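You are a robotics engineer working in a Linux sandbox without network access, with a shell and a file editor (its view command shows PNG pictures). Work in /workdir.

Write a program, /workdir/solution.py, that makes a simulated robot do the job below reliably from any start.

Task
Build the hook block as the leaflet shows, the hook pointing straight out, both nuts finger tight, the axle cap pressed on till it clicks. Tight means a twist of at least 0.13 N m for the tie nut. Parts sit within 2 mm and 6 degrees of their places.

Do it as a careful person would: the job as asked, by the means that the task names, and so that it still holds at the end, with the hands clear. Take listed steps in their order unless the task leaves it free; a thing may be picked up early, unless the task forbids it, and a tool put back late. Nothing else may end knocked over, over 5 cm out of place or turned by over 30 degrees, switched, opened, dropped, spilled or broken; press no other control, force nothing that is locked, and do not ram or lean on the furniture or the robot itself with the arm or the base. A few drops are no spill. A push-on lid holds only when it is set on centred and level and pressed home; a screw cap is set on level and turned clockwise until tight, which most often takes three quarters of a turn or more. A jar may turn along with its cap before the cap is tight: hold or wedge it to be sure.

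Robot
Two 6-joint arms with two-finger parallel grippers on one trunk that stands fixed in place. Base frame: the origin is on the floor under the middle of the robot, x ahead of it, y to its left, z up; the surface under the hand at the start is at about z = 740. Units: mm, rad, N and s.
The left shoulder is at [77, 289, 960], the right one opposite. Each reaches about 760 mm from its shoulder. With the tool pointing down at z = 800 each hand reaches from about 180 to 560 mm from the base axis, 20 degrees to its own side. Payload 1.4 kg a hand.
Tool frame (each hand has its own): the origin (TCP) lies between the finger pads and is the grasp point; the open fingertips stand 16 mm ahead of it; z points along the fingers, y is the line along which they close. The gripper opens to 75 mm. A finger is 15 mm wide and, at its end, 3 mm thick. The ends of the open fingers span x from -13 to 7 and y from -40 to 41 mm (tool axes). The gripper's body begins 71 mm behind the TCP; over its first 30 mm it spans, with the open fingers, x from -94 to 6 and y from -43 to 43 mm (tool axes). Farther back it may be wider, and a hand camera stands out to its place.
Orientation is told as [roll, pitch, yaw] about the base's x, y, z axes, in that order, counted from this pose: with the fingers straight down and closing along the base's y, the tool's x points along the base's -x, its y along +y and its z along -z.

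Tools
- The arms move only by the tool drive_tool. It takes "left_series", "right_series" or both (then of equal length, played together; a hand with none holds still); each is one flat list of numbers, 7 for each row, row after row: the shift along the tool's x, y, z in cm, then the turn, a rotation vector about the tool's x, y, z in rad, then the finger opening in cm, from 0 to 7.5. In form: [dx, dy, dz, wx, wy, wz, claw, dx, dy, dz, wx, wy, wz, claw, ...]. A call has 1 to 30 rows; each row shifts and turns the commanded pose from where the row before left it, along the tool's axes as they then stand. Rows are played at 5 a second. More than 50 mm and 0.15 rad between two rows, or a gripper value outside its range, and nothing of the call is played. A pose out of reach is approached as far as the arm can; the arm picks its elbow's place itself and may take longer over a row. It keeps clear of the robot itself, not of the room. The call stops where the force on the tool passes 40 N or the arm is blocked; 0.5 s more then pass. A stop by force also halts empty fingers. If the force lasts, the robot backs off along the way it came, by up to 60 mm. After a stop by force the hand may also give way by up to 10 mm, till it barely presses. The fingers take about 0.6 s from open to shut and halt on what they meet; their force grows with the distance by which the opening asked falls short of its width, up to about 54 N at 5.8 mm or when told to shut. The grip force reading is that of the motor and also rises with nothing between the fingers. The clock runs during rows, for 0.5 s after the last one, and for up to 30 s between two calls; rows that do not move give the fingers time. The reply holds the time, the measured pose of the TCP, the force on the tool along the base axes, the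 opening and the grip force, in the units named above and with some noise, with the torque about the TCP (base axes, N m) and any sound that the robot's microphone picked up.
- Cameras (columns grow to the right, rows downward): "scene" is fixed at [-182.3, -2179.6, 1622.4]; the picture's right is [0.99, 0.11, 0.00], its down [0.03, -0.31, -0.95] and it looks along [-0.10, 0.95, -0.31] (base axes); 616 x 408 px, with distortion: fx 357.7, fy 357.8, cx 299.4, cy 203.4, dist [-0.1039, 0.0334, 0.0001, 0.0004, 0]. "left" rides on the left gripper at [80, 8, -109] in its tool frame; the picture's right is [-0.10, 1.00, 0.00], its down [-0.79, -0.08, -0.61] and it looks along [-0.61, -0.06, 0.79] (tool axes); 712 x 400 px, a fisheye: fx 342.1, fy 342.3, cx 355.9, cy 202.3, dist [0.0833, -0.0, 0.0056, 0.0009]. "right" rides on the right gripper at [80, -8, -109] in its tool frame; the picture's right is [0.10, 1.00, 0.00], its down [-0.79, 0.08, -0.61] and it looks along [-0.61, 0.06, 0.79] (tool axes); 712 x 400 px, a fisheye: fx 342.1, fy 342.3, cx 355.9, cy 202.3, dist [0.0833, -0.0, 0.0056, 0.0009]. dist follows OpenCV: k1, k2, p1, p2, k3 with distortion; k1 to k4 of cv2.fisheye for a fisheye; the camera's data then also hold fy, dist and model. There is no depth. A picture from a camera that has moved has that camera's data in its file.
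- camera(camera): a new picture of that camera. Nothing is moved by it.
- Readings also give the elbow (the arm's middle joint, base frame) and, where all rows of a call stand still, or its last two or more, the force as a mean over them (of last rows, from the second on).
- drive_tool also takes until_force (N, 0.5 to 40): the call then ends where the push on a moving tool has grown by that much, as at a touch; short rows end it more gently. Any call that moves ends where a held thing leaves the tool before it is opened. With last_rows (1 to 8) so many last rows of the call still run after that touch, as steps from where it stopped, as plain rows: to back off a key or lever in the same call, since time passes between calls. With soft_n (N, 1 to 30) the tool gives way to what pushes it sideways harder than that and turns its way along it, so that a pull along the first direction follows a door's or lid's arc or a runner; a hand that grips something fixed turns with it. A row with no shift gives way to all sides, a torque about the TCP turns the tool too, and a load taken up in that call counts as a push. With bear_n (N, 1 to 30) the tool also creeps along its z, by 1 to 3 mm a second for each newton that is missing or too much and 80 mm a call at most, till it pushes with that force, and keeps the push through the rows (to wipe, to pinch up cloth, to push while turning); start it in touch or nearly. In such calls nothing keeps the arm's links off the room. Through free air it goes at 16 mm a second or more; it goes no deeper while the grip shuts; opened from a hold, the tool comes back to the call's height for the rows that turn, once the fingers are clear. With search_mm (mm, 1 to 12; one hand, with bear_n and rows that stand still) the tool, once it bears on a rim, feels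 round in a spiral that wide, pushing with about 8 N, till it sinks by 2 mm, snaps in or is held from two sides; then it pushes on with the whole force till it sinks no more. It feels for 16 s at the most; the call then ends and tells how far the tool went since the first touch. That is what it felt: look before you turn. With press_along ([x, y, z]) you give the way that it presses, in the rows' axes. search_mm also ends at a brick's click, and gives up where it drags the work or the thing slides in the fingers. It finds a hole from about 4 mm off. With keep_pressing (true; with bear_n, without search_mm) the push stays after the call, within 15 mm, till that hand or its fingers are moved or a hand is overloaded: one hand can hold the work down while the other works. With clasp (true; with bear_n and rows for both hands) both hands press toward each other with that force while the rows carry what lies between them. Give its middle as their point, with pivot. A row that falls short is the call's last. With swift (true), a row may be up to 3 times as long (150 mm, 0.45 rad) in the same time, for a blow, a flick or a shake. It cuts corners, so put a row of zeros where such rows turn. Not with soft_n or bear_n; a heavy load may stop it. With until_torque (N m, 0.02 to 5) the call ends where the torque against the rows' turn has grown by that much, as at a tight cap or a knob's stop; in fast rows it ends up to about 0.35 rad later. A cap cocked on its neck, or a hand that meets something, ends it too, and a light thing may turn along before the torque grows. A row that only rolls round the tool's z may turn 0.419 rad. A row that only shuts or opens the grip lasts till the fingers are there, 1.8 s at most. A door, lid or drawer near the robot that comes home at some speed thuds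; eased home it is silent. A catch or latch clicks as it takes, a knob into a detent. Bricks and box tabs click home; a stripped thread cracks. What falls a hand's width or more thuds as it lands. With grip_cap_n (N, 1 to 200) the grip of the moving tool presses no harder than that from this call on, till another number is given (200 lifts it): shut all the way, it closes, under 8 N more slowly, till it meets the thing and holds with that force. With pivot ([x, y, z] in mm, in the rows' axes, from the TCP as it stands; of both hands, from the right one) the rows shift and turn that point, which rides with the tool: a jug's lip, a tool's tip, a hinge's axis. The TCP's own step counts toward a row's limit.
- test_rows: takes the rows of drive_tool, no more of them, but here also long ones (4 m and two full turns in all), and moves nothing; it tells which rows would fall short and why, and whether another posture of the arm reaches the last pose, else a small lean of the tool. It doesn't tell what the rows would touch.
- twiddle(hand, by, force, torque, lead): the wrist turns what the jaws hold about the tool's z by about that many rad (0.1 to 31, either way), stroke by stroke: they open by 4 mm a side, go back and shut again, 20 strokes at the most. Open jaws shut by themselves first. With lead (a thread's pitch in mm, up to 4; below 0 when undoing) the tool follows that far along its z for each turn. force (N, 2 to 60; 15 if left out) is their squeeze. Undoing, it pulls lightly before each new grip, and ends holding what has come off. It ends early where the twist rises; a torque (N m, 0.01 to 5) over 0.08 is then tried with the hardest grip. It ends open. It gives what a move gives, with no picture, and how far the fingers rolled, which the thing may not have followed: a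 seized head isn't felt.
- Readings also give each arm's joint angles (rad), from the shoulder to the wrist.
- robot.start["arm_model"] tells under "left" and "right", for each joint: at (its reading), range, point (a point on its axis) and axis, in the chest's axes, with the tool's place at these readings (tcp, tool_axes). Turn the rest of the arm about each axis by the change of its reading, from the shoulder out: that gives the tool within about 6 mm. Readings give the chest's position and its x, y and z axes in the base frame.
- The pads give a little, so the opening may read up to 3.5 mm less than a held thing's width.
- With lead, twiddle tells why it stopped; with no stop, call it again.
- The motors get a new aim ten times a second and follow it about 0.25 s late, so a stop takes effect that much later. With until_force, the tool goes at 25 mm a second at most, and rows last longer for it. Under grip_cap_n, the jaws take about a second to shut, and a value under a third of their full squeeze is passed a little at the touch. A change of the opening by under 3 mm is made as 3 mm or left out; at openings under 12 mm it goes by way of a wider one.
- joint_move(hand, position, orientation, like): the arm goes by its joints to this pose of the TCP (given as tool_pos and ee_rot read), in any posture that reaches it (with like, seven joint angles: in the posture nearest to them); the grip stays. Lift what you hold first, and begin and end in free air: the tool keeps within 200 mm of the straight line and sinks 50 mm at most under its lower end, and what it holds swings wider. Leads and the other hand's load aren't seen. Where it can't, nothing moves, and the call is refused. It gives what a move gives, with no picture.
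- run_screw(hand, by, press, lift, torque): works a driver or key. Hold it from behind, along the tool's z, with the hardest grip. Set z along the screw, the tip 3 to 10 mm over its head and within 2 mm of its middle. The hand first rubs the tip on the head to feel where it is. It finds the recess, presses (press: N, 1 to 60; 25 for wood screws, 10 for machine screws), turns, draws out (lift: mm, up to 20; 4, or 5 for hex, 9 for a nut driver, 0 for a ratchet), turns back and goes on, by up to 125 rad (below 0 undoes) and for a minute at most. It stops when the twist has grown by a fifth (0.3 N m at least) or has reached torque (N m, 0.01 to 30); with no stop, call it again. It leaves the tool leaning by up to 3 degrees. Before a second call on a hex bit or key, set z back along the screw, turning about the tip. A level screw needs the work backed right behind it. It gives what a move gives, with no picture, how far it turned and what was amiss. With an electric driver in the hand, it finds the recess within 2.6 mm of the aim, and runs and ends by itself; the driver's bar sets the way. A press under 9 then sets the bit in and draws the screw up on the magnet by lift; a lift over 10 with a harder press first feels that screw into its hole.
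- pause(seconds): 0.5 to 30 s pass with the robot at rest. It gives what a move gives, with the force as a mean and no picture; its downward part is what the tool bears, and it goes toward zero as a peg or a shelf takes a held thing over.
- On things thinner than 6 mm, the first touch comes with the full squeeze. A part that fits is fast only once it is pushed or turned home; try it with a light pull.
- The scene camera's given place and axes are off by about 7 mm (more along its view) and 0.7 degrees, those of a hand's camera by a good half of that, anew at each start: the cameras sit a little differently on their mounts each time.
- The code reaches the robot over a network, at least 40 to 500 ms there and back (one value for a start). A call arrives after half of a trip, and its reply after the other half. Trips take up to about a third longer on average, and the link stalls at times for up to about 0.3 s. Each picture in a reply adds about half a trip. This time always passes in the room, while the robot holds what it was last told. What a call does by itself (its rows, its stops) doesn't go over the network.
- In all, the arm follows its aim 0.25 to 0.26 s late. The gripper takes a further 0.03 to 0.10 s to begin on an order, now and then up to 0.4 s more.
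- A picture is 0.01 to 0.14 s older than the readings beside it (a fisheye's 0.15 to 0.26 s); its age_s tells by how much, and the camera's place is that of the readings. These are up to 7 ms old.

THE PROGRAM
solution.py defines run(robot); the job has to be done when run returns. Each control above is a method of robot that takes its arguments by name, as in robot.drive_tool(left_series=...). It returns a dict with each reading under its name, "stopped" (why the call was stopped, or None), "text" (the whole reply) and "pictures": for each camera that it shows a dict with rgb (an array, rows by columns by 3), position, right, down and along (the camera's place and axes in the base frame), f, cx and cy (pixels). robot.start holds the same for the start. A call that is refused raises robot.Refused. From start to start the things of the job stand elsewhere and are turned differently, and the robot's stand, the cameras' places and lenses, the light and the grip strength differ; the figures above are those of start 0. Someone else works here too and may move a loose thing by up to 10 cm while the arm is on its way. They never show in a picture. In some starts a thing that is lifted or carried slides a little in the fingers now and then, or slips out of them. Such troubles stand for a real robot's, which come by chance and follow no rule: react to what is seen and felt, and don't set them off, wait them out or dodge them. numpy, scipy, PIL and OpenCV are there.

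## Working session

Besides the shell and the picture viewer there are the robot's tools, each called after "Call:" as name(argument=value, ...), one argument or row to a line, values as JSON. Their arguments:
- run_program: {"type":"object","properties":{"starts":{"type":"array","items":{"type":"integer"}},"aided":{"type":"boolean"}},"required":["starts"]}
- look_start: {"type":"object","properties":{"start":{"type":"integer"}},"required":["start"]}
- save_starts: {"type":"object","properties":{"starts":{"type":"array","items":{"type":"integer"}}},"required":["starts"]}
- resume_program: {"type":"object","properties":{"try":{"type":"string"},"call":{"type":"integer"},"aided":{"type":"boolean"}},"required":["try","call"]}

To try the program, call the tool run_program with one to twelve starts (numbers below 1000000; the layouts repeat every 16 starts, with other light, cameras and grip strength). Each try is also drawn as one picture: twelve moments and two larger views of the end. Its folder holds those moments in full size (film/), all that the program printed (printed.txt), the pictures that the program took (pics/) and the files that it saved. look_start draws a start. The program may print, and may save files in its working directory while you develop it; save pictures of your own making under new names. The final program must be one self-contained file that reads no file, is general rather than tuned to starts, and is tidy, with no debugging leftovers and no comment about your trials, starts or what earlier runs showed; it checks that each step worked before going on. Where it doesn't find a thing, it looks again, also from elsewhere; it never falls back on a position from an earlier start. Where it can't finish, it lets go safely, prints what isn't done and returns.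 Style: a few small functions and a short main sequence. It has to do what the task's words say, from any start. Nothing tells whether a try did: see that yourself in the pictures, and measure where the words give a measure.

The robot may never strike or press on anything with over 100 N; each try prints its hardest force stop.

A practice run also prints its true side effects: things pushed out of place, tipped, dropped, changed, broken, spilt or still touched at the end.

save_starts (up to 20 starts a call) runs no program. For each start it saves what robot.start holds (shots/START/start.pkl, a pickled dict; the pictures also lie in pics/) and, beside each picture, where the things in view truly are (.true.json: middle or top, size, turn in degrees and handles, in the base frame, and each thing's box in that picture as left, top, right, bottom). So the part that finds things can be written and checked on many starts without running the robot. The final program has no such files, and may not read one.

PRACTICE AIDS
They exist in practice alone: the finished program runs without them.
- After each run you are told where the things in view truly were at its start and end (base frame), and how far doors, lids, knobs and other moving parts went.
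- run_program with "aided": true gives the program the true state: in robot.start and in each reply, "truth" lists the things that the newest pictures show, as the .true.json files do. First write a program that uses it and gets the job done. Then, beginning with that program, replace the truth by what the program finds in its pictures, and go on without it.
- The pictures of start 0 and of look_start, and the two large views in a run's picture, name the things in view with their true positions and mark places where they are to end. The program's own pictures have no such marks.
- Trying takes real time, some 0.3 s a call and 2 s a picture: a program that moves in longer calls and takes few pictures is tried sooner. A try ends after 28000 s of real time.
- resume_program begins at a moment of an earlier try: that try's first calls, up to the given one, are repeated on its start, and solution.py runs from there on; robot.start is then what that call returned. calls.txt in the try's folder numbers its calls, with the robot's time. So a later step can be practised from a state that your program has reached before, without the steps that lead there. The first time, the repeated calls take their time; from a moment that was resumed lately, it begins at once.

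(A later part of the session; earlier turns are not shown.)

```bash
cd /workdir && cat src/a_geometry.py src/b_outlines.py src/c_view.py
```

```text
"""Builds the hook block on its jig, guided by the two hand cameras.

All places are in the jig's frame, in mm: the origin is on the table under the middle of the
studded cheek, z is up and the hook is to point along -y. Poses are 4 x 4 matrices.
"""
import contextlib
import dataclasses
import functools
import itertools

import cv2
import numpy as np
from numpy.linalg import inv, norm
from scipy.ndimage import gaussian_filter1d
from scipy.spatial.transform import Rotation


class Trouble(Exception):
    """A step did not work."""


# ---------------------------------------------------------------- poses

def pose(shift=(0, 0, 0), turn=(0, 0, 0)):
    T = np.eye(4)
    T[:3, 3] = shift
    T[:3, :3] = turn if np.ndim(turn) == 2 else cv2.Rodrigues(np.array(turn, float))[0]
    return T


def spin(yaw):
    return pose(turn=(0, 0, yaw))


def carry(T, points):
    return np.asarray(points) @ T[:3, :3].T + T[:3, 3]


def rotvec(T):
    return Rotation.from_matrix(T[:3, :3]).as_rotvec()


def nudged(T, step):
    """T turned about its own origin by step[:3] and shifted by step[3:], in the outer axes."""
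    return pose(T[:3, 3] + step[3:], pose(turn=step[:3])[:3, :3] @ T[:3, :3])


def gap(A, B):
    """The step that nudges A to B."""
    return np.r_[rotvec(B @ inv(A)), B[:3, 3] - A[:3, 3]]


def raised(T, height):
    return pose((0, 0, height)) @ T


def unit(v):
    return v / (norm(v, axis=-1, keepdims=True) + 1e-12)


def spread(tilt, yaw, level, height):
    """The covariance of a step, from its deviations in rad and mm."""
    return np.diag(np.square([tilt, tilt, yaw, level, level, height]))


def fuse(link, doubt, step, told, before=None):
    """A Kalman update from a fit that made this step under that doubt: the state's step and its covariance."""
    before = link if before is None else before
    return link @ np.linalg.solve(doubt, step), before - link @ told @ inv(np.eye(6) + doubt @ told) @ link.T


def distance_to(solid, points):
    """Signed distance from a solid: (pose of its foot, half width, half length, corner radius, height)."""
    T, half_x, half_y, corner, height = solid
    p = carry(inv(T), points)
    x, y = abs(p[..., 0]) - half_x + corner, abs(p[..., 1]) - half_y + corner
    side = np.hypot(x.clip(0), y.clip(0)) + np.maximum(x, y).clip(None, 0) - corner
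    end = abs(p[..., 2] - height / 2) - height / 2
    return np.hypot(side.clip(0), end.clip(0)) + np.maximum(side, end).clip(None, 0)


def post(x, y, z, radius, height):
    return pose((x, y, z)), radius, radius, radius, height


# ---------------------------------------------------------------- outlines
# An outline has a row for each edge point: its place, the edge's direction (the inside lies to
# its left in a picture) and the colour step from outside to inside (zeros: any step).

ANY, DARK, LIGHT = (0, 0, 0), (-1, 0, 0), (1, 0, 0)
HOOK_HOLE, AXLE, STUDS = -69.0, 24.0, (-30.0, 78.0)
CHEEK_TOP, BLOCK_TOP, AXLE_TOP, STUD_TOP = 16.0, 66.0, 74.0, 83.0


def edge_points(places, directions, cue):
    return np.hstack([places, np.broadcast_to(directions, places.shape), np.broadcast_to(cue, places.shape)])


def line(a, b, cue=ANY, step=3):
    a, b = np.array(a, float), np.array(b, float)
    count = max(2, round(norm(b - a) / step))
    return edge_points(a + np.outer((np.arange(count) + .5) / count, b - a), unit(b - a), cue)


def circle(x, y, z, radius, cue=ANY, count=32):
    angle = np.arange(count) * 2 * np.pi / count
    c, s = np.cos(angle), np.sin(angle)
    return edge_points(np.c_[x + radius * c, y + radius * s, z + 0 * c], np.c_[-s, c, 0 * c], cue)


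def rectangle(half_x, half_y, corner, z, cue, step=6):
    x, y = half_x - corner, half_y - corner
    return np.vstack([line((s * half_x, -s * y, z), (s * half_x, s * y, z), cue, step) for s in (1, -1)]
                     + [line((s * x, s * half_y, z), (-s * x, s * half_y, z), cue, step / 2) for s in (1, -1)])


def facing(outline, eye):
    """Which points of a level outline lie on the side towards the eye."""
    return ((eye[:2] - outline[:, :2]) * outline[:, [4, 3]] * (1, -1)).sum(1) > 0


def lowered(outline, depth):
    return outline - depth * np.eye(9)[2]


def flanks(x, y, low, high, radius, eye, cue=ANY):
    """The two sides of an upright cylinder."""
    away = np.array([x, y, 0]) - eye * (1, 1, 0)
    if norm(away) < 2 * radius:
        return np.empty((0, 9))
    sine = radius / norm(away)
    right, back = np.cross(unit(away), (0, 0, radius)) * np.sqrt(1 - sine ** 2), unit(away) * radius * sine
    foot, head = (x, y, low) - back, (x, y, high) - back
    return np.vstack([line(foot + right, head + right, cue), line(head - right, foot - right, cue)])


def slab(half_x, half_y, corner, z, near_z, cue, eye):
    """The edges of a plate. Those towards the eye show a little lower than the others."""
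    outline = rectangle(half_x, half_y, corner, z, cue)
    outline[facing(outline, eye), 2] = near_z
    return outline


def jig_outline(eye):
    parts = [slab(55.15, 118, 4, 6.8, 1.3, DARK, eye), slab(27.1, 94, 13, 15.5, 14.8, LIGHT, eye),
             circle(0, HOOK_HOLE, 15.4, 7.05, DARK, 16)]
    parts += [circle(x, y, 11.9, 6.7, LIGHT, 12) for x in (-44, 44) for y in (-107, 107)]
    for y, radius, top in (STUDS[0], 5.9, STUD_TOP), (STUDS[1], 5.9, STUD_TOP), (AXLE, 7.9, AXLE_TOP):
        parts += [flanks(0, y, CHEEK_TOP + 8, top - 3, radius, eye), circle(0, y, top + .2, radius - 1.25, ANY, 16)]
    return np.vstack(parts)


JIG_SOLIDS = [(pose(), 55, 118, 3, 8), (pose((0, 0, 8)), 27, 94, 12, 8), post(0, AXLE, 16, 8, AXLE_TOP - 16),
              *(post(0, y, 16, 6, STUD_TOP - 16) for y in STUDS),
              *(post(x, y, 8, 7.5, 5) for x in (-44, 44) for y in (-107, 107))]


def finger_outline(opening):
    """Both fingers as the hand's camera sees them, in the tool's frame."""
    corners = np.array([(-35.8, .55, -24), (-23.3, .55, -4), (-7.15, .55, 16), (4.3, .55, 16), (4.3, 3.4, 16),
                        (6.5, 6.9, -14.3), (6.5, 14.2, -32), (6.5, 20, -46)]) + (0, opening / 2, 0)
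    return np.vstack([line(a, b, DARK, 1.5) for side in (corners[::-1], corners * (1, -1, 1))
                      for a, b in zip(side, side[1:])])


def finger_slices():
    """Points that span one finger, from its inner face outwards, and the gripper's body behind it."""
    levels = [(16, -7.2, 3.4), (-4, -23.3, 5.7), (-14, -29.6, 6.9), (-32, -41, 14.2), (-46, -80, 21), (-56, -90, 27)]
    return np.array([[(x, y, z) for x in (back, 6.5) for y in (0, thick)] for z, back, thick in levels])


# ---------------------------------------------------------------- pictures

CELL = 2
GROUND = np.stack([*np.mgrid[-210:340:CELL, -600:600:CELL], np.full((275, 600), 8.)], -1)


def wood_colour(picture):
    pixels = picture['rgb'][::4, ::4].reshape(-1, 3)
    red, green, blue = pixels.T
    woody = (red > 1.08 * green) & (green > 1.15 * blue) & (blue > .35 * red) & (red > 70)
    return np.median(pixels[woody], axis=0) if woody.sum() > 200 else np.array([170., 135, 90])


# Colours are tested on a picture's tint: its colour divided by that of the table's wood.

def grey(red, green, blue):
    return blue > 1.22 * red


def white(red, green, blue):
    return (blue > 1.22 * red) & (red > .8)


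def dark(red, green, blue):
    return red < .55


def charcoal(red, green, blue):
    return (blue > 1.22 * red) & (red < .65)


def bronze(red, green, blue):
    return blue < .8 * red


def yellow(red, green, blue):
    return (blue < .68 * green) & (green > .8) & (red < 1.35 * green)


def scarlet(red, green, blue):
    return (red > 1.45 * green) & (blue > .8 * green)


def bare(red, green, blue):
    return (abs(blue - red) < .2 * red) & (red > .55)


class View:
    """A hand camera's picture, with the camera's pose."""

    def __init__(self, picture, T, hue):
        self.T, self.lens = T, np.array(picture['dist'])
        self.focal = np.array([picture['f'], picture['fy']])
        self.middle = np.array([picture['cx'], picture['cy']])
        rgb = picture['rgb'].astype(np.float32)
        wood = np.float32(hue / hue[0] * wood_colour(picture)[0])
        self.rgb = rgb * (170 / wood[0])
        self.tint = cv2.GaussianBlur(rgb / wood, (0, 0), .8) + .02
        self.free = np.ones(rgb.shape[:2], np.uint8)

    def project(self, points):
        p = carry(inv(self.T), points)
        r = np.hypot(p[..., :1], p[..., 1:2]) + 1e-9
        angle = np.arctan2(r, p[..., 2:])
        return self.middle + self.focal * p[..., :2] / r * angle * np.polyval([*self.lens[::-1], 1], angle ** 2)

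    def on_level(self, pixels, z):
        """Where the rays through these pixels meet the level z."""
        flat = (np.asarray(pixels, float) - self.middle) / self.focal
        angle = r = norm(flat, axis=-1, keepdims=True) + 1e-9
        for _ in range(10):
            angle = r / np.polyval([*self.lens[::-1], 1], angle ** 2)
        rays = np.concatenate([flat / r * np.sin(angle), np.cos(angle)], -1) @ self.T[:3, :3].T
        return self.T[:3, 3] + rays * (self.T[2, 3] - z) / np.maximum(-rays[..., 2:], 1e-3)

    def hide(self, points):
        """Rules out the pixels that a convex body with these corners covers."""
        cv2.fillConvexPoly(self.free, cv2.convexHull(self.project(points).round().astype(np.int32)), 0)

    def contours(self, colour, closing=3):
        mask = cv2.morphologyEx(colour(*self.tint.transpose(2, 0, 1)) * self.free, cv2.MORPH_CLOSE,
                                np.ones((closing, closing), np.uint8))
        return cv2.findContours(mask, cv2.RETR_EXTERNAL, cv2.CHAIN_APPROX_NONE)[0]

    def ground(self):
        return self.project(GROUND)

    def spots(self, colour, least, most):
        """The pixels in the middle of the patches of a colour whose half width in mm is between these bounds."""
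        mask = np.zeros_like(self.free)
        for contour in self.contours(colour, 5):
            small = np.ptp(self.on_level(contour[:, 0], 8), axis=0).max() < 2.5 * most + 20
            cv2.drawContours(mask, [cv2.convexHull(contour) if small else contour], 0, 1, -1)
        depth = CELL * cv2.distanceTransform(self.sample(mask, self.ground), cv2.DIST_L2, 5)
        count, labels = cv2.connectedComponents(np.uint8(depth > least))
        cores = [labels == k for k in range(1, count)]
        return [self.project(GROUND[core].mean(0)) for core in cores if depth[core].max() < most]

    @staticmethod
    def sample(image, pixels):
        return cv2.remap(image, np.atleast_3d(pixels.astype(np.float32)).reshape(len(pixels), -1, 2), None,
                         cv2.INTER_LINEAR).reshape(pixels.shape[:-1] + image.shape[2:])

    def shows(self, points, solids=()):
        """Which points are in the picture, and hidden neither by the hand nor by one of the solids."""
        seen = self.sample(self.free, self.project(points)) > 0
        sight = points[:, None] + unit(self.T[:3, 3] - points)[:, None] * np.arange(0, 130, 3.)[:, None]
        for solid in solids:
            if distance_to(solid, sight[:, ::10]).min() < 20:
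                distance = distance_to(solid, sight)
                seen &= (distance.min(1) > 1.5) | (abs(distance[:, 0]) < 1.5) & (distance.min(1) > -2)
        return seen

    def normals(self, T, outline):
        pixels = self.project(carry(T, outline[:, :3]))
        along = unit(self.project(carry(T, outline[:, :3] + .1 * outline[:, 3:6])) - pixels)
        return pixels, along[:, ::-1] * (1, -1)

    def steps(self, pixels, inward, cue, reach):
        """How strong an edge there is at each half pixel along the normals."""
        offsets = np.arange(-reach - 2, reach + 2.1, .5)
        profile = self.sample(self.rgb, pixels[:, None] + offsets[:, None] * inward[:, None])
        slope = 2 * gaussian_filter1d(profile, 1.4, axis=1, order=1)
        return offsets, np.where(cue.any(1)[:, None], (slope * cue[:, None]).sum(2), norm(slope, axis=2) / 1.5)

    def edges(self, T, outline, reach):
        """The edge nearest to each point of the outline: its pixel, normal and weight."""
        pixels, inward = self.normals(T, outline)
        offsets, strength = self.steps(pixels, inward, outline[:, 6:], reach)
        left, middle, right = strength[:, 2:-4], strength[:, 3:-3], strength[:, 4:-2]
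        peaks = np.where((middle >= left) & (middle > right), middle.clip(0), 0)
        best = np.arange(len(pixels)), (np.sqrt(peaks) * np.exp(-.5 * (offsets[3:-3] / reach) ** 2)).argmax(1)
        fine = (left - right)[best] / np.minimum((left - 2 * middle + right)[best], -1e-6) / 4
        found = pixels + (offsets[3:-3][best[1]] + fine.clip(-.5, .5))[:, None] * inward
        return found, inward, ((peaks[best] - 2) / 8).clip(0, 1)

    def slide(self, T, outline, reach, doubt):
        """The pose shifted, in the likeliest way, to where in the picture the outline matches best."""
        pixels, inward = self.normals(T, outline)
        grid = np.arange(-reach, reach + .1, 1 if reach < 12 else 2)
        shifts = np.stack(np.meshgrid(grid, grid), -1).reshape(-1, 2)
        places = pixels[:, None] + shifts
        slope = (self.sample(self.rgb, places + inward[:, None]) - self.sample(self.rgb, places - inward[:, None])) / 2
        cue = outline[:, None, 6:]
        strength = np.where(cue.any(2), (slope * cue).sum(2), norm(slope, axis=2) / 1.5)
        match = np.tanh(strength.clip(0) / 15).mean(0) * (1 - .1 * (shifts ** 2).sum(1) / reach ** 2)
        middle = carry(T, outline[:, :3].mean(0))
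        slope = self.project(middle + np.eye(3)) - self.project(middle)
        link = doubt[3:, 3:] @ slope
        return pose(link @ np.linalg.solve(slope.T @ link, shifts[match.argmax()])) @ T

    def fit(self, shape, guess, doubt, solids=(), search=0, start=None, reaches=(4, 3, 2, 1.5, 1.5)):
        """Fits a shape's pose. Returns it, the share of its edges that match, and what the picture tells of it."""
        T = guess if start is None else start
        outline = shape(carry(inv(T), self.T[:3, 3]))
        outline = outline[self.shows(carry(T, outline[:, :3]), solids)]
        if len(outline) < 12:
            return guess, 0., np.zeros((6, 6))
        if search:
            return self.fit(shape, guess, doubt, solids, 0, self.slide(T, outline, search, doubt), reaches)
        trust = inv(doubt)
        for reach in reaches:
            found, inward, weight = self.edges(T, outline, reach)
            for _ in range(2):
                trials = np.array([carry(nudged(T, step), outline[:, :3]) for step in np.eye(7, 6, -1) * 1e-4])
                miss = ((self.project(trials) - found) * inward).sum(2)
                slope, miss = (miss[1:] - miss[0]) * 1e4, miss[0]
                weighted = slope * weight / (1 + (3 * miss / reach) ** 2) / reach ** 2
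                told = weighted @ slope.T
                T = nudged(T, -np.linalg.solve(told + trust, weighted @ miss + trust @ gap(guess, T)))
        return T, (weight * np.exp(-miss ** 2)).sum() / (len(miss) + 4), told
```

```bash
cd /workdir && cat src/d_arm.py src/e_survey.py src/f_parts.py
```

```text
# ---------------------------------------------------------------- arms

DOWN = pose(turn=np.diag([-1., 1, -1]))
JOINTS = [0, 1, 3, 4, 5, 6]
TIP = 16.0
OPEN = 75.0
TRAVEL_HEIGHT = 155.0


class Arm:
    """An arm and its camera. Its readings are off; a Kalman filter learns by how much from views of the jig.

    The filter's state: a step of the base (6), a step of the flange (6), the joints' offsets (6),
    their give under weight (6) and their play at the moment (6).
    """
    PLAY = .004
    DOUBT = np.diag(np.square([.008, .008, .08, 40, 40, 5] + [.006] * 3 + [1] * 3 + [.02, .03, .04, .06, .04, .06]
                              + [0, .02, .02, .02, .02, 0] + [PLAY] * 6))

    def __init__(self, robot, side):
        self.robot, self.side, self.sign = robot, side, 1 if side == 'left' else -1
        model, chest = robot.start['arm_model'][side], np.array(robot.start['chest position'])
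        self.zero, self.range = np.array(model['at'])[JOINTS], np.array(model['range'])[JOINTS] + (.1, -.1)
        self.axes, self.points = unit(np.array(model['axis'])[JOINTS]), np.array(model['point'])[JOINTS] + chest
        self.flange = pose(model['tcp'] + chest, Rotation.from_matrix(np.transpose(model['tool_axes'])).as_matrix())
        self.mount = pose((80, 8 * self.sign, -109),
                          Rotation.from_euler('xyz', [-37.7, 0, 90 + 5.6 * self.sign], degrees=True).as_matrix())
        self.base = pose((0, 0, -740))
        self.state, self.doubt = np.zeros(30), self.DOUBT
        self.hue, self.opening, self.failed, self.clicked = np.ones(3), OPEN, [], False
        self.kind, self.span, self.match = None, 0, 0.
        self.grip = self.taken = self.held = np.eye(4)
        self.take(robot.start)
        self.q_seen = self.q

    def take(self, reply):
        """Keeps the readings of a reply."""
        self.reply = reply
        turn = Rotation.from_euler('xyz', reply[self.side + '_ee_rot']).as_matrix()
        self.reading = pose(reply[self.side + '_tool_pos'], turn) @ DOWN
        self.q = np.array(reply[self.side + '_joint angles'])[JOINTS]
        self.width = reply[self.side + '_gripper_width']
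        self.clicked |= any(sound in str(reply.get('heard')) for sound in ('snap', 'click'))

    def chain(self, q):
        """The tool's pose as it would be read at these joint angles, and how it moves with each joint."""
        turns = Rotation.from_rotvec(((q - self.zero)[..., None] * self.axes).reshape(-1, 3)).as_matrix()
        links = np.tile(np.eye(4), q.shape + (1, 1))
        links[..., :3, :3] = turns.reshape(q.shape + (3, 3))
        links[..., :3, 3] = self.points - np.einsum('...jab,jb->...ja', links[..., :3, :3], self.points)
        for j in range(1, 6):
            links[..., j, :, :] = links[..., j - 1, :, :] @ links[..., j, :, :]
        T = links[..., 5, :, :] @ self.flange
        axes = np.einsum('...jab,jb->...ja', links[..., :3, :3], self.axes)
        points = np.einsum('...jab,jb->...ja', links[..., :3, :3], self.points) + links[..., :3, 3]
        return T, np.concatenate([axes, np.cross(axes, T[..., None, :3, 3] - points)], -1)

    def true_pose(self, q, state=None):
        s = self.state if state is None else state
        T, motion = self.chain(q)
        weight = T[..., None, :3, :3] @ (-40, 0, -110)
        lever = (motion[..., 3:] + np.cross(motion[..., :3], weight))[..., 2] / 400
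        fading = np.exp(-norm(q - self.q_seen, axis=-1, keepdims=True))
        true = self.chain(q + s[12:18] + s[18:24] * lever + s[24:] * fading)[0]
        return nudged(self.base, s[:6]) @ true @ pose(s[9:12], s[6:9])

    def tool(self, q=None, reading=None):
        """Where the tool truly is."""
        q, reading = (self.q, self.reading) if q is None else (q, reading)
        return self.true_pose(q) @ inv(self.chain(q)[0]) @ reading

    def solve(self, goals):
        """Joint angles for each of these tool poses, and whether they reach it."""
        goals = np.asarray(goals)
        away = carry(inv(self.base), goals[..., :3, 3]) - self.points[0]
        q = np.arctan2(away[..., 1:2], away[..., :1]) * (1, 0, 0, 0, 0, 0) + (0, .6, 1.5, 1, 1.57, 0)
        scale = np.repeat([1, 1 / 200], 3)
        for _ in range(25):
            T = self.true_pose(q)
            turns = Rotation.from_matrix((goals @ inv(T))[..., :3, :3].reshape(-1, 3, 3)).as_rotvec()
            miss = np.concatenate([turns.reshape(away.shape), (goals - T)[..., :3, 3]], -1)
            if abs(miss * scale).max() < 1e-4:
                break
            motion = self.chain(q)[1] * scale
            miss = (miss.reshape(-1, 3) @ self.base[:3, :3]).reshape(q.shape) * scale
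            step = np.linalg.solve(motion @ motion.swapaxes(-1, -2) + 1e-3 * np.eye(6), motion @ miss[..., None])[..., 0]
            q = np.clip(q + step / np.maximum(1, 2 * abs(step).max(-1, keepdims=True)), *self.range.T)
        return q, norm(self.true_pose(q) - goals, axis=(-1, -2)) < .3

    def learn(self, view, q, solids):
        """Fits the jig in a view taken at q; corrects the view and the filter. Returns how well it matched."""
        fading = np.r_[np.ones(24), np.full(6, np.exp(-norm(q - self.q_seen) - .05))]
        self.state, self.q_seen = self.state * fading, q
        self.doubt = self.doubt * np.outer(fading, fading) + np.diag((1 - fading ** 2) * self.PLAY ** 2)
        before = self.true_pose(q)
        effect = np.array([gap(np.eye(4), before @ inv(self.true_pose(q, self.state + step)))
                           for step in np.eye(30) * 1e-5]).T * 1e5
        doubt = effect @ self.doubt @ effect.T + spread(3e-4, 3e-4, .1, .1)
        search = int(np.clip(4 * np.sqrt(doubt[3, 3] + doubt[4, 4]), 8, 40))
        reaches = (12, 8, 6, 4, 3, 2, 1.5, 1.5) if search > 15 else (5, 4, 3, 2, 1.5, 1.5)
        T, match, told = view.fit(jig_outline, np.eye(4), doubt, solids, search, reaches=reaches)
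        if match > .35:
            step, self.doubt = fuse(self.doubt @ effect.T, doubt, gap(np.eye(4), T), told, self.doubt)
            self.state = self.state + step
            view.T = inv(T) @ view.T
        return match

    def find_fingers(self, pictures):
        """Learns from the fingers' outlines where the camera sits on the hand."""
        shifts = []
        for picture in pictures:
            view = View(picture, DOWN @ self.mount, self.hue)
            fits = [view.fit(lambda eye: finger_outline(OPEN), DOWN, spread(.004, .004, 6, 6), search=30,
                             start=raised(DOWN, z), reaches=(6, 4, 3, 2, 1.5)) for z in (-10, -3, 3, 10)]
            shifts.append(max(fits, key=lambda fit: fit[1])[:2])
        shifts = [gap(DOWN, T) for T, match in shifts if match > .9 * max(match for _, match in shifts)]
        self.mount = inv(nudged(DOWN, np.mean(shifts, axis=0))) @ DOWN @ self.mount

    def view(self, picture, tool, width):
        """A picture as a view, with the hand's own pixels marked."""
        view = View(picture, tool @ self.mount, self.hue)
        slices = finger_slices() + (0, width / 2, 0)
        pieces = [np.vstack(pair) * (1, side, 1) for pair in zip(slices, slices[1:]) for side in (1, -1)]
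        pieces.append([(x, y, z) for x in (-90, 7) for y in (-50, 0, 50) for z in (-60, -75)])
        for piece in pieces:
            view.hide(carry(tool, piece))
        view.free = cv2.erode(view.free, np.ones((7, 7), np.uint8), borderValue=0)
        return view

    def drive(self, goals, pace=32, rest=2, **options):
        """Drives through these poses, given as they would be read. Returns why it stopped early, if it did."""
        rows, at = [], self.reading
        for goal in goals:
            shift, turn = (inv(at) @ goal)[:3, 3], rotvec(inv(at) @ goal)
            count = int(max(norm(shift), norm(turn) * 280) / pace) + 1
            rows += [[*(shift @ pose(turn=turn * k / count)[:3, :3] / count / 10), *(turn / count)] for k in range(count)]
            at = goal
        rows += [[0] * 6] * rest
        for first in range(0, len(rows), 30):
            series = [float(value) for row in rows[first:first + 30] for value in (*row, self.opening / 10)]
            self.take(self.robot.drive_tool(**{self.side + '_series': series}, **options))
            if self.reply['stopped']:
                break
        return self.reply['stopped']

    def as_read(self, T):
        return self.chain(self.solve(T)[0])[0]

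    def go(self, T, within=.6):
        """Goes to a true pose. Each approach ends downwards, so the joints' friction acts as in a further descent."""
        goal = self.as_read(T)
        for share in 1, .8, .5, .5:
            aim = nudged(self.reading, share * gap(self.reading, goal))
            if self.drive([raised(aim, 6), aim], 10):
                raise Trouble('the arm was stopped')
            if norm(gap(self.reading, goal) * (100, 100, 100, 1, 1, .5)) < within:
                break

    def shift(self, by, pace=8, **options):
        """Shifts the tool from where it was last sent."""
        return self.drive([self.as_read(pose(by) @ self.tool())], pace, **options)

    def rise(self):
        """Lifts the hand straight up, clear of the studs."""
        self.shift((0, 0, max(30, STUD_TOP + TIP + 20 - self.tool()[2, 3])), 12)

    def stir(self, radius, depth):
        """Goes down in small circles, so that a chamfer finds its hole before the push grows."""
        share = np.linspace(0, 1, 29)[1:]
        angle, wide = share * 8 * np.pi, radius * np.minimum(1, 7 * np.minimum(share, 1 - share))
        shifts = np.c_[wide * np.cos(angle), wide * np.sin(angle), -depth * share]
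        return self.drive([pose(by) @ self.reading for by in shifts])

    def jaws(self, opening, force=None):
        self.opening = opening
        self.drive([], rest=3 if force else 2, **({'grip_cap_n': force} if force else {}))

    def press(self, force, rest=6, **options):
        """Creeps straight down till it bears on something with this force."""
        return self.drive([], rest=rest, bear_n=force, press_along=(-self.tool()[2, :3]).tolist(), **options)

    def holds(self):
        return self.kind is not None and -5 < self.width - self.span < 4

    def load(self):
        """The pose of the part in the fingers."""
        return self.tool() @ self.held

    def heading(self, place):
        """The direction from the shoulder to a place."""
        x, y = place[:2] - carry(self.base, self.points[0])[:2]
        return np.arctan2(y, x)

    def drawn_in(self, T, elbow=.85):
        """A pose drawn in towards the shoulder as far as the arm needs, and the joint angles for it."""
        outward = spin(self.heading(T[:3, 3]))[:3, 0]
        poses = [pose(-far * outward) @ T for far in range(0, 200, 10)]
        q, reached = self.solve(poses)
        first = (reached & (q[:, 2] > elbow)).argmax()
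        return poses[first], q[first]

    def travel(self, T):
        """Goes to a true pose by way of the travelling height."""
        goal = self.as_read(T)
        first, last = (self.drawn_in(raised(end, max(0, TRAVEL_HEIGHT - end[2, 3])), .3)[1] for end in (self.tool(), T))
        way = self.chain(np.linspace(first, last, int(abs(last - first).max() / .3) + 2))[0]
        way[:, 2, 3] = np.linspace(way[0, 2, 3], way[-1, 2, 3], len(way))
        if self.drive([*way, goal]):
            raise Trouble('the arm was stopped on its way')

    def snap(self):
        """A picture, with the readings that belong to it."""
        return self.robot.camera(camera=self.side)['pictures'][self.side], self.q, self.reading

    def look(self):
        return self.view(self.snap()[0], self.tool(), self.width)

    def park(self):
        self.travel(self.base @ pose((220, 470 * self.sign, 960)) @ DOWN)


# ---------------------------------------------------------------- the jig and the arms' calibration

def hand_pose(x, y, z, yaw=0., tilt=0.):
    """A tool pose. With no yaw the fingers close along y; a tilt points them ahead."""
    return pose((x, y, z)) @ spin(yaw) @ pose(turn=(0, -tilt, 0)) @ DOWN


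def long_axis(points):
    """The middle, heading, length and width of the level box round some points."""
    middle, sides, angle = cv2.minAreaRect(np.float32(points[:, :2]))
    return middle, np.radians(angle) - (sides[0] > sides[1]) * np.pi / 2, max(sides), min(sides)


def spot_jig(view):
    """The jig's most likely pose in a view that is not yet calibrated, and how well it matches."""
    best = np.eye(4), 0.
    for contour in view.contours(yellow, 13):
        middle, heading, length, width = long_axis(view.on_level(contour[:, 0], CHEEK_TOP))
        for flip in (0, np.pi) if 150 < length < 230 and 30 < width < 90 else ():
            fit = view.fit(jig_outline, pose((*middle, 0)) @ spin(heading + flip), spread(.06, .06, 15, 12),
                           search=16, reaches=(10, 8, 6, 4, 3, 2, 1.5))
            best = max(best, fit[:2], key=lambda fit: fit[1])
    return best


def tour(arm, lift=0, yaw=0):
    """Takes the camera over the arm's side of the table, halting at each view point."""
    arm.opening = OPEN
    for x, y, tilt in (220, 420, 0), (230, 110, 0), (350, -20, 0), (470, 70, .3), (480, 370, .3), (360, 400, 0):
        arm.travel(arm.drawn_in(arm.base @ hand_pose(x, y * arm.sign, 950 + lift, yaw, tilt))[0])
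        yield


def calibrate(arm):
    """Looks over the arm's side of the table, finds the jig and calibrates the arm on it. Returns the views."""
    shots = [arm.snap() for _ in tour(arm)]
    arm.hue = np.median([wood_colour(picture) for picture, _, _ in shots], axis=0)
    arm.find_fingers([picture for picture, _, _ in shots])
    spots = [spot_jig(arm.view(picture, arm.tool(q, reading), OPEN)) for picture, q, reading in shots]
    order = np.argsort([-match for _, match in spots])
    jig, match = spots[order[0]]
    if match < .5:
        raise Trouble('the jig was not found')
    arm.base = inv(pose(jig[:3, 3] * (1, 1, 0)) @ spin(rotvec(jig)[2])) @ arm.base
    for picture, q, reading in (shots[k] for k in order):
        arm.learn(arm.view(picture, arm.tool(q, reading), OPEN), q, JIG_SOLIDS)
    for yaw, tilt in (-1.4, 0), (0, .35), (1.4, 0):
        stand = hand_pose(0, 0, 170, arm.heading(np.zeros(2)) + yaw, tilt) @ pose((25 + 100 * tilt, 0, 0))
        arm.travel(arm.drawn_in(stand)[0])
        shots.append(arm.snap())
        arm.learn(arm.view(shots[-1][0], arm.tool(), OPEN), arm.q, JIG_SOLIDS)
    arm.doubt = arm.DOUBT / 4
    for picture, q, reading in (shots[k] for k in (7, 6, 8, *order)):
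        arm.learn(arm.view(picture, arm.tool(q, reading), OPEN), q, JIG_SOLIDS)
    return [arm.view(picture, arm.tool(q, reading), OPEN) for picture, q, reading in shots]


# ---------------------------------------------------------------- parts
# A part's frame has its origin at the lowest point of its axis, as it sits in the block.

HOOK = np.array([(0, -25, 6), (0, -32, 6), (-1.4, -42, 6), (-7.7, -51.5, 6.2), (-14.6, -59.6, 6.7), (-18.6, -68.1, 7.1),
                 (-18.6, -75.8, 7.3), (-15.1, -83.4, 7.3), (-8.7, -88.8, 6.9), (-.2, -90.8, 6.6), (8.6, -88.6, 6.3),
                 (15.4, -82.7, 5.9), (18.4, -74.1, 4.8), (18.1, -63.8, 3.6)])
CHEEK_HOLES = (HOOK_HOLE, 7.05), (STUDS[0], 6.5), (AXLE, 8.5), (STUDS[1], 6.5)


def ring_outline(eye, radius, bore, height, cue):
    top, bottom = (circle(0, 0, z, radius, cue, int(20 + 1.2 * radius)) for z in (height - .5, .5))
    near = facing(top, eye)
    top[near, 6:] = ANY
    hole = circle(0, 0, height - .3, bore, DARK if cue == ANY else ANY, 28)
    side = [top[near], bottom[near], flanks(0, 0, 1, height - 1, radius, eye, cue)]
    return np.vstack(side + [top[~near], hole[:28 * bool(bore)]] * int(eye[2] - height > .12 * norm(eye)))


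def washer_outline(eye):
    """From afar a washer is told by its blue; close by, where the hand shades it, by any edge."""
    close = norm(eye) < 162
    rim, hole = circle(0, 0, 2.8, 19, (0, 0, not close), 48), circle(0, 0, 2.8, 8.45, (0, 0, close - 1), 24)
    near, far = facing(rim, eye), ~facing(hole, eye)
    if close:
        return np.vstack([rim, hole, lowered(rim[near], 2.6), lowered(hole[far], 2.6)])
    return np.vstack([rim[~near], hole[~far], lowered(rim[near], .8), lowered(hole[far], 1.3)])


def sheave_outline(eye):
    top, bottom = (circle(0, 0, z, 41.8, DARK, 72) for z in (15.5, .5))
    top[facing(top, eye), 6:] = ANY
    return np.vstack([top, bottom[facing(bottom, eye)], circle(0, 0, 15.7, 12.5, ANY, 32)])


def nut_outline(eye):
    corners = circle(0, 0, 11.5, 10.9, count=6)[:, :3]
    top = np.vstack([line(a, b, ANY, 2) for a, b in zip(corners, np.roll(corners, -1, 0))])
    if norm(eye) < 162:
        return np.vstack([top, lowered(top[facing(top, eye)], 11), circle(0, 0, 11.7, 6.3, ANY, 24)])
    return np.vstack([top, circle(0, 0, 11.7, 6.3, DARK, 24)])


def crosshead_outline(eye):
    middle, half = np.array([0, 0, 28]), np.array([15.55, 21.4, 19.9])
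    normals = np.vstack([np.eye(3), -np.eye(3)])
    lit = normals @ (eye - middle) > abs(normals) @ half
    parts = []
    for first, second in itertools.combinations(range(6), 2):
        centre, along = middle + (normals[first] + normals[second]) * half, np.cross(*normals[[first, second]]) * half
        if along.any() and (lit[first] or lit[second]):
            parts.append(line(centre - along * .9, centre + along * .9))
    parts += [circle(0, 0, z, 6.85, LIGHT, 24) for z, seen in ((54.7, lit[2]), (1.3, lit[5])) if seen]
    hook = np.vstack([np.linspace(a, b, 3, False) for a, b in zip(HOOK, HOOK[1:])])
    spine = np.c_[hook[:, :2], np.full(len(hook), 28)]
    along = unit(np.gradient(spine, axis=0))
    aside = unit(np.cross(along, eye - spine)) * hook[:, 2:]
    return np.vstack(parts + [edge_points(spine + side * aside, side * along, (.3, -1.5, 0)) for side in (1, -1)])


def cheek_outline(eye):
    return np.vstack([slab(27, 94, 13, 7.5, 1, (.6, 0, -1), eye),
                      *(circle(0, y, 7.6, radius, DARK, 24) for y, radius in CHEEK_HOLES)])


def ring(radius, z):
    return circle(0, 0, z, radius, count=12)[:, :3]


def grip(z, tilt=0., x=0., y=0., yaw=0.):
    """The tool's pose on a part, with the lowest spot of the fingertips at this place."""
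    lowest = -1.4 + 5.4 * np.clip(tilt / .3, -1, 1)
    return hand_pose(x, y, z, yaw, tilt) @ pose((-lowest, 0, -TIP))


def end_grip(roll, yaw):
    """A grip on the two end faces of the crosshead, rolled about the hook's shank."""
    return pose((0, 0, 28), (0, roll, 0)) @ grip(8, yaw=yaw)


def either_end(height):
    return np.concatenate([ROUND, ROUND @ pose((0, 0, height), (np.pi, 0, 0))])


def lying(height, turn=(0, 0, 0), anchor=(0, 0, 0)):
    """How a part lies: turned so, with a point of it at this height."""
    return pose((0, 0, height), turn) @ pose(-np.array(anchor))


TILTS = (0, .2, .4, .6, .75, .92, -.25)
ACROSS = np.pi / 2, -np.pi / 2
ROUND = np.array([spin(k * np.pi / 12) for k in range(24)])


@dataclasses.dataclass(eq=False)
class Kind:
    """A kind of part."""
    name: str
    count: int
    bodies: list      # its solids
    outline: object
    spot: tuple       # the colour and the bounds on the half width of its patch, and the point in the middle of that
    marks: list       # colours, with the points that show them
    ways: list        # the ways it lies, before a turn about the upright
    grips: dict       # for each of the fingers' openings on it, the tool's poses
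    force: float
    alike: np.ndarray  # the turns that leave it the same
    wobble: float = .004  # by how much it may lean otherwise than those ways
    sway: float = .01     # by how much it may swing in the fingers
    play: float = .3      # by how much it may creep sideways in them
    spare: float = 14.    # how much wider than the part the fingers open
    holds: np.ndarray = None  # the poses, relative to its own, at which it can be taken
    stands: int = 1       # in how many of its ways it may be set down

    def __post_init__(self):
        self.widths = [width for width, grips in self.grips.items() for _ in grips]
        self.grips = np.concatenate(list(self.grips.values()))
        self.holds = self.alike if self.holds is None else self.holds
        self.top = self.bodies[0][0][2, 3] + self.bodies[0][4]

    def solids(self, T):
        return [(T @ body[0], *body[1:]) for body in self.bodies]

    def doubt(self):
        """How far a first guess at its pose may be off."""
        return spread(self.wobble, .2, 6, .3 + 15 * self.wobble)


WASHER = Kind('washer', 3, [post(0, 0, 0, 19, 3)], washer_outline, (white, 11, 26, (0, 0, 3)),
              [(white, ring(11.5, 3)), (white, ring(16.5, 3)), (lambda *tint: ~white(*tint), ring(24, 3))],
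              [lying(0), lying(16), lying(5, (.25, 0, 0)), lying(10, (.55, 0, 0))],
              {38: [grip(z, tilt) for z in (0, -4) for tilt in TILTS]}, 50, ROUND, .15, .05)
BUSH = Kind('bush', 2, [post(0, 0, 0, 12, 16)], functools.partial(ring_outline, radius=11.8, bore=8.45, height=16, cue=ANY),
            (bronze, 7, 22, (0, 0, 8)), [(bronze, ring(10, 16)), (bronze, ring(9, 7))], [lying(0)],
            {24: [grip(0, tilt) for tilt in (*TILTS, -.65)]}, 40, ROUND, holds=either_end(16))
SHEAVE = Kind('sheave', 2, [post(0, 0, 0, 42, 16)], sheave_outline, (grey, 35, 56, (0, 0, 12)),
              [(grey, ring(37, 16)), (grey, ring(24, 16))], [lying(0)],
              {32.5: [grip(9, tilt, -4 * np.clip(tilt / .3, -1, 1), y) for y in (25, -25) for tilt in (0, .2, .4, .55, -.2)]},
              60, ROUND, sway=.08, play=4, spare=9)
SPACER = Kind('spacer', 2, [post(0, 0, 0, 10, 42)], functools.partial(ring_outline, radius=9.9, bore=6.4, height=42, cue=ANY),
              (grey, 6, 19, (0, 0, 42)), [(grey, ring(8.3, 42)), (dark, ring(2, 42))], [lying(0)],
              {20: [grip(22, tilt) for tilt in (*TILTS, -.65)]}, 40, ROUND, holds=either_end(42))
CROSSHEAD = Kind('crosshead', 1, [(pose((0, 0, 7.5)), 16, 22, 1, 41), post(0, 0, 0, 7, 56),
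                                  (pose((0, -36, 22)), 6, 15, 1, 12), post(0, -73, 21, 25, 14)],
                 crosshead_outline, (scarlet, 13, 36, (0, -68, 28)),
                 [(scarlet, np.c_[HOOK[4:, :2], [28] * 10]), (dark, ring(12, 17) * (1, 1.4, 1)), (dark, ring(12, 39) * (1, 1.4, 1))],
                 [lying(height, Rotation.from_euler('yx', (roll, dip)).as_matrix(), (0, 0, 28)) for height, roll, dip in
                  ((28.6, 0, .25), (18, 1.57, -.15), (18, -1.57, -.15), (36.5, 0, 0), (28.6, np.pi, .25))],
                 {32: [grip(26, tilt, y=y, yaw=yaw) for yaw, y in zip(ACROSS, (-16, -11)) for tilt in (0, .2, .4, .6, -.25)],
                  44: [end_grip(side * roll, yaw) for yaw in (0, np.pi) for side in (1, -1) for roll in (.8, 1.57, 2.35)]},
                 60, ROUND[:1], .15, .2, 1.2, stands=3)
CHEEK = Kind('drilled cheek', 1, [(pose(), 27, 94, 12, 8)], cheek_outline, (yellow, 18, 40, (0, 0, 8)),
             [(yellow, rectangle(20, 84, 8, 8, ANY, 20)[:, :3]), (dark, np.array([(0, y, 8) for y, _ in CHEEK_HOLES]))],
             [lying(0), lying(16)],
             {54: [grip(0, tilt, yaw=yaw) for yaw in ACROSS for tilt in (0, .2, .4, .6, .75)]}, 60, ROUND[:1], sway=.05, spare=20,
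             holds=np.array([pose((0, 0, -18 * abs(roll)), (0, roll, 0)) for roll in (0, .15, -.15, .3, -.3)]))
NUT = Kind('nut', 2, [post(0, 0, 0, 11, 12)], nut_outline, (grey, 6, 17, (0, 0, 12)), [(grey, ring(8, 12))], [lying(0)],
           {19: [grip(0, tilt) for tilt in TILTS]}, 25, ROUND[::4])
CAP = Kind('axle cap', 1, [post(0, 0, 0, 13, 13)], functools.partial(ring_outline, radius=12.8, bore=0, height=12.5, cue=DARK),
           (charcoal, 8, 21, (0, 0, 12)), [(charcoal, ring(9, 13)), (charcoal, ring(3, 13))], [lying(0)],
           {26: [grip(0, tilt) for tilt in TILTS]}, 25, ROUND)
HOOK_END = dataclasses.replace(CROSSHEAD, grips={49: [grip(20, tilt, -1.3, -73, yaw) for yaw in ACROSS for tilt in TILTS]})
KINDS = WASHER, BUSH, SHEAVE, SPACER, CROSSHEAD, CHEEK, NUT, CAP


@dataclasses.dataclass(eq=False)
class Part:
    """A part that has been seen: where it is, how well it matched and in which view."""
    kind: Kind
    T: np.ndarray
    score: float = 0.
    view: View = None

    def solids(self):
        return self.kind.solids(self.T)

    def middle(self):
        return carry(self.T, self.kind.spot[3])

    def same_as(self, other):
        return self.kind is other.kind and norm(self.middle() - other.middle()) < .6 * self.kind.widths[0] + 4
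```

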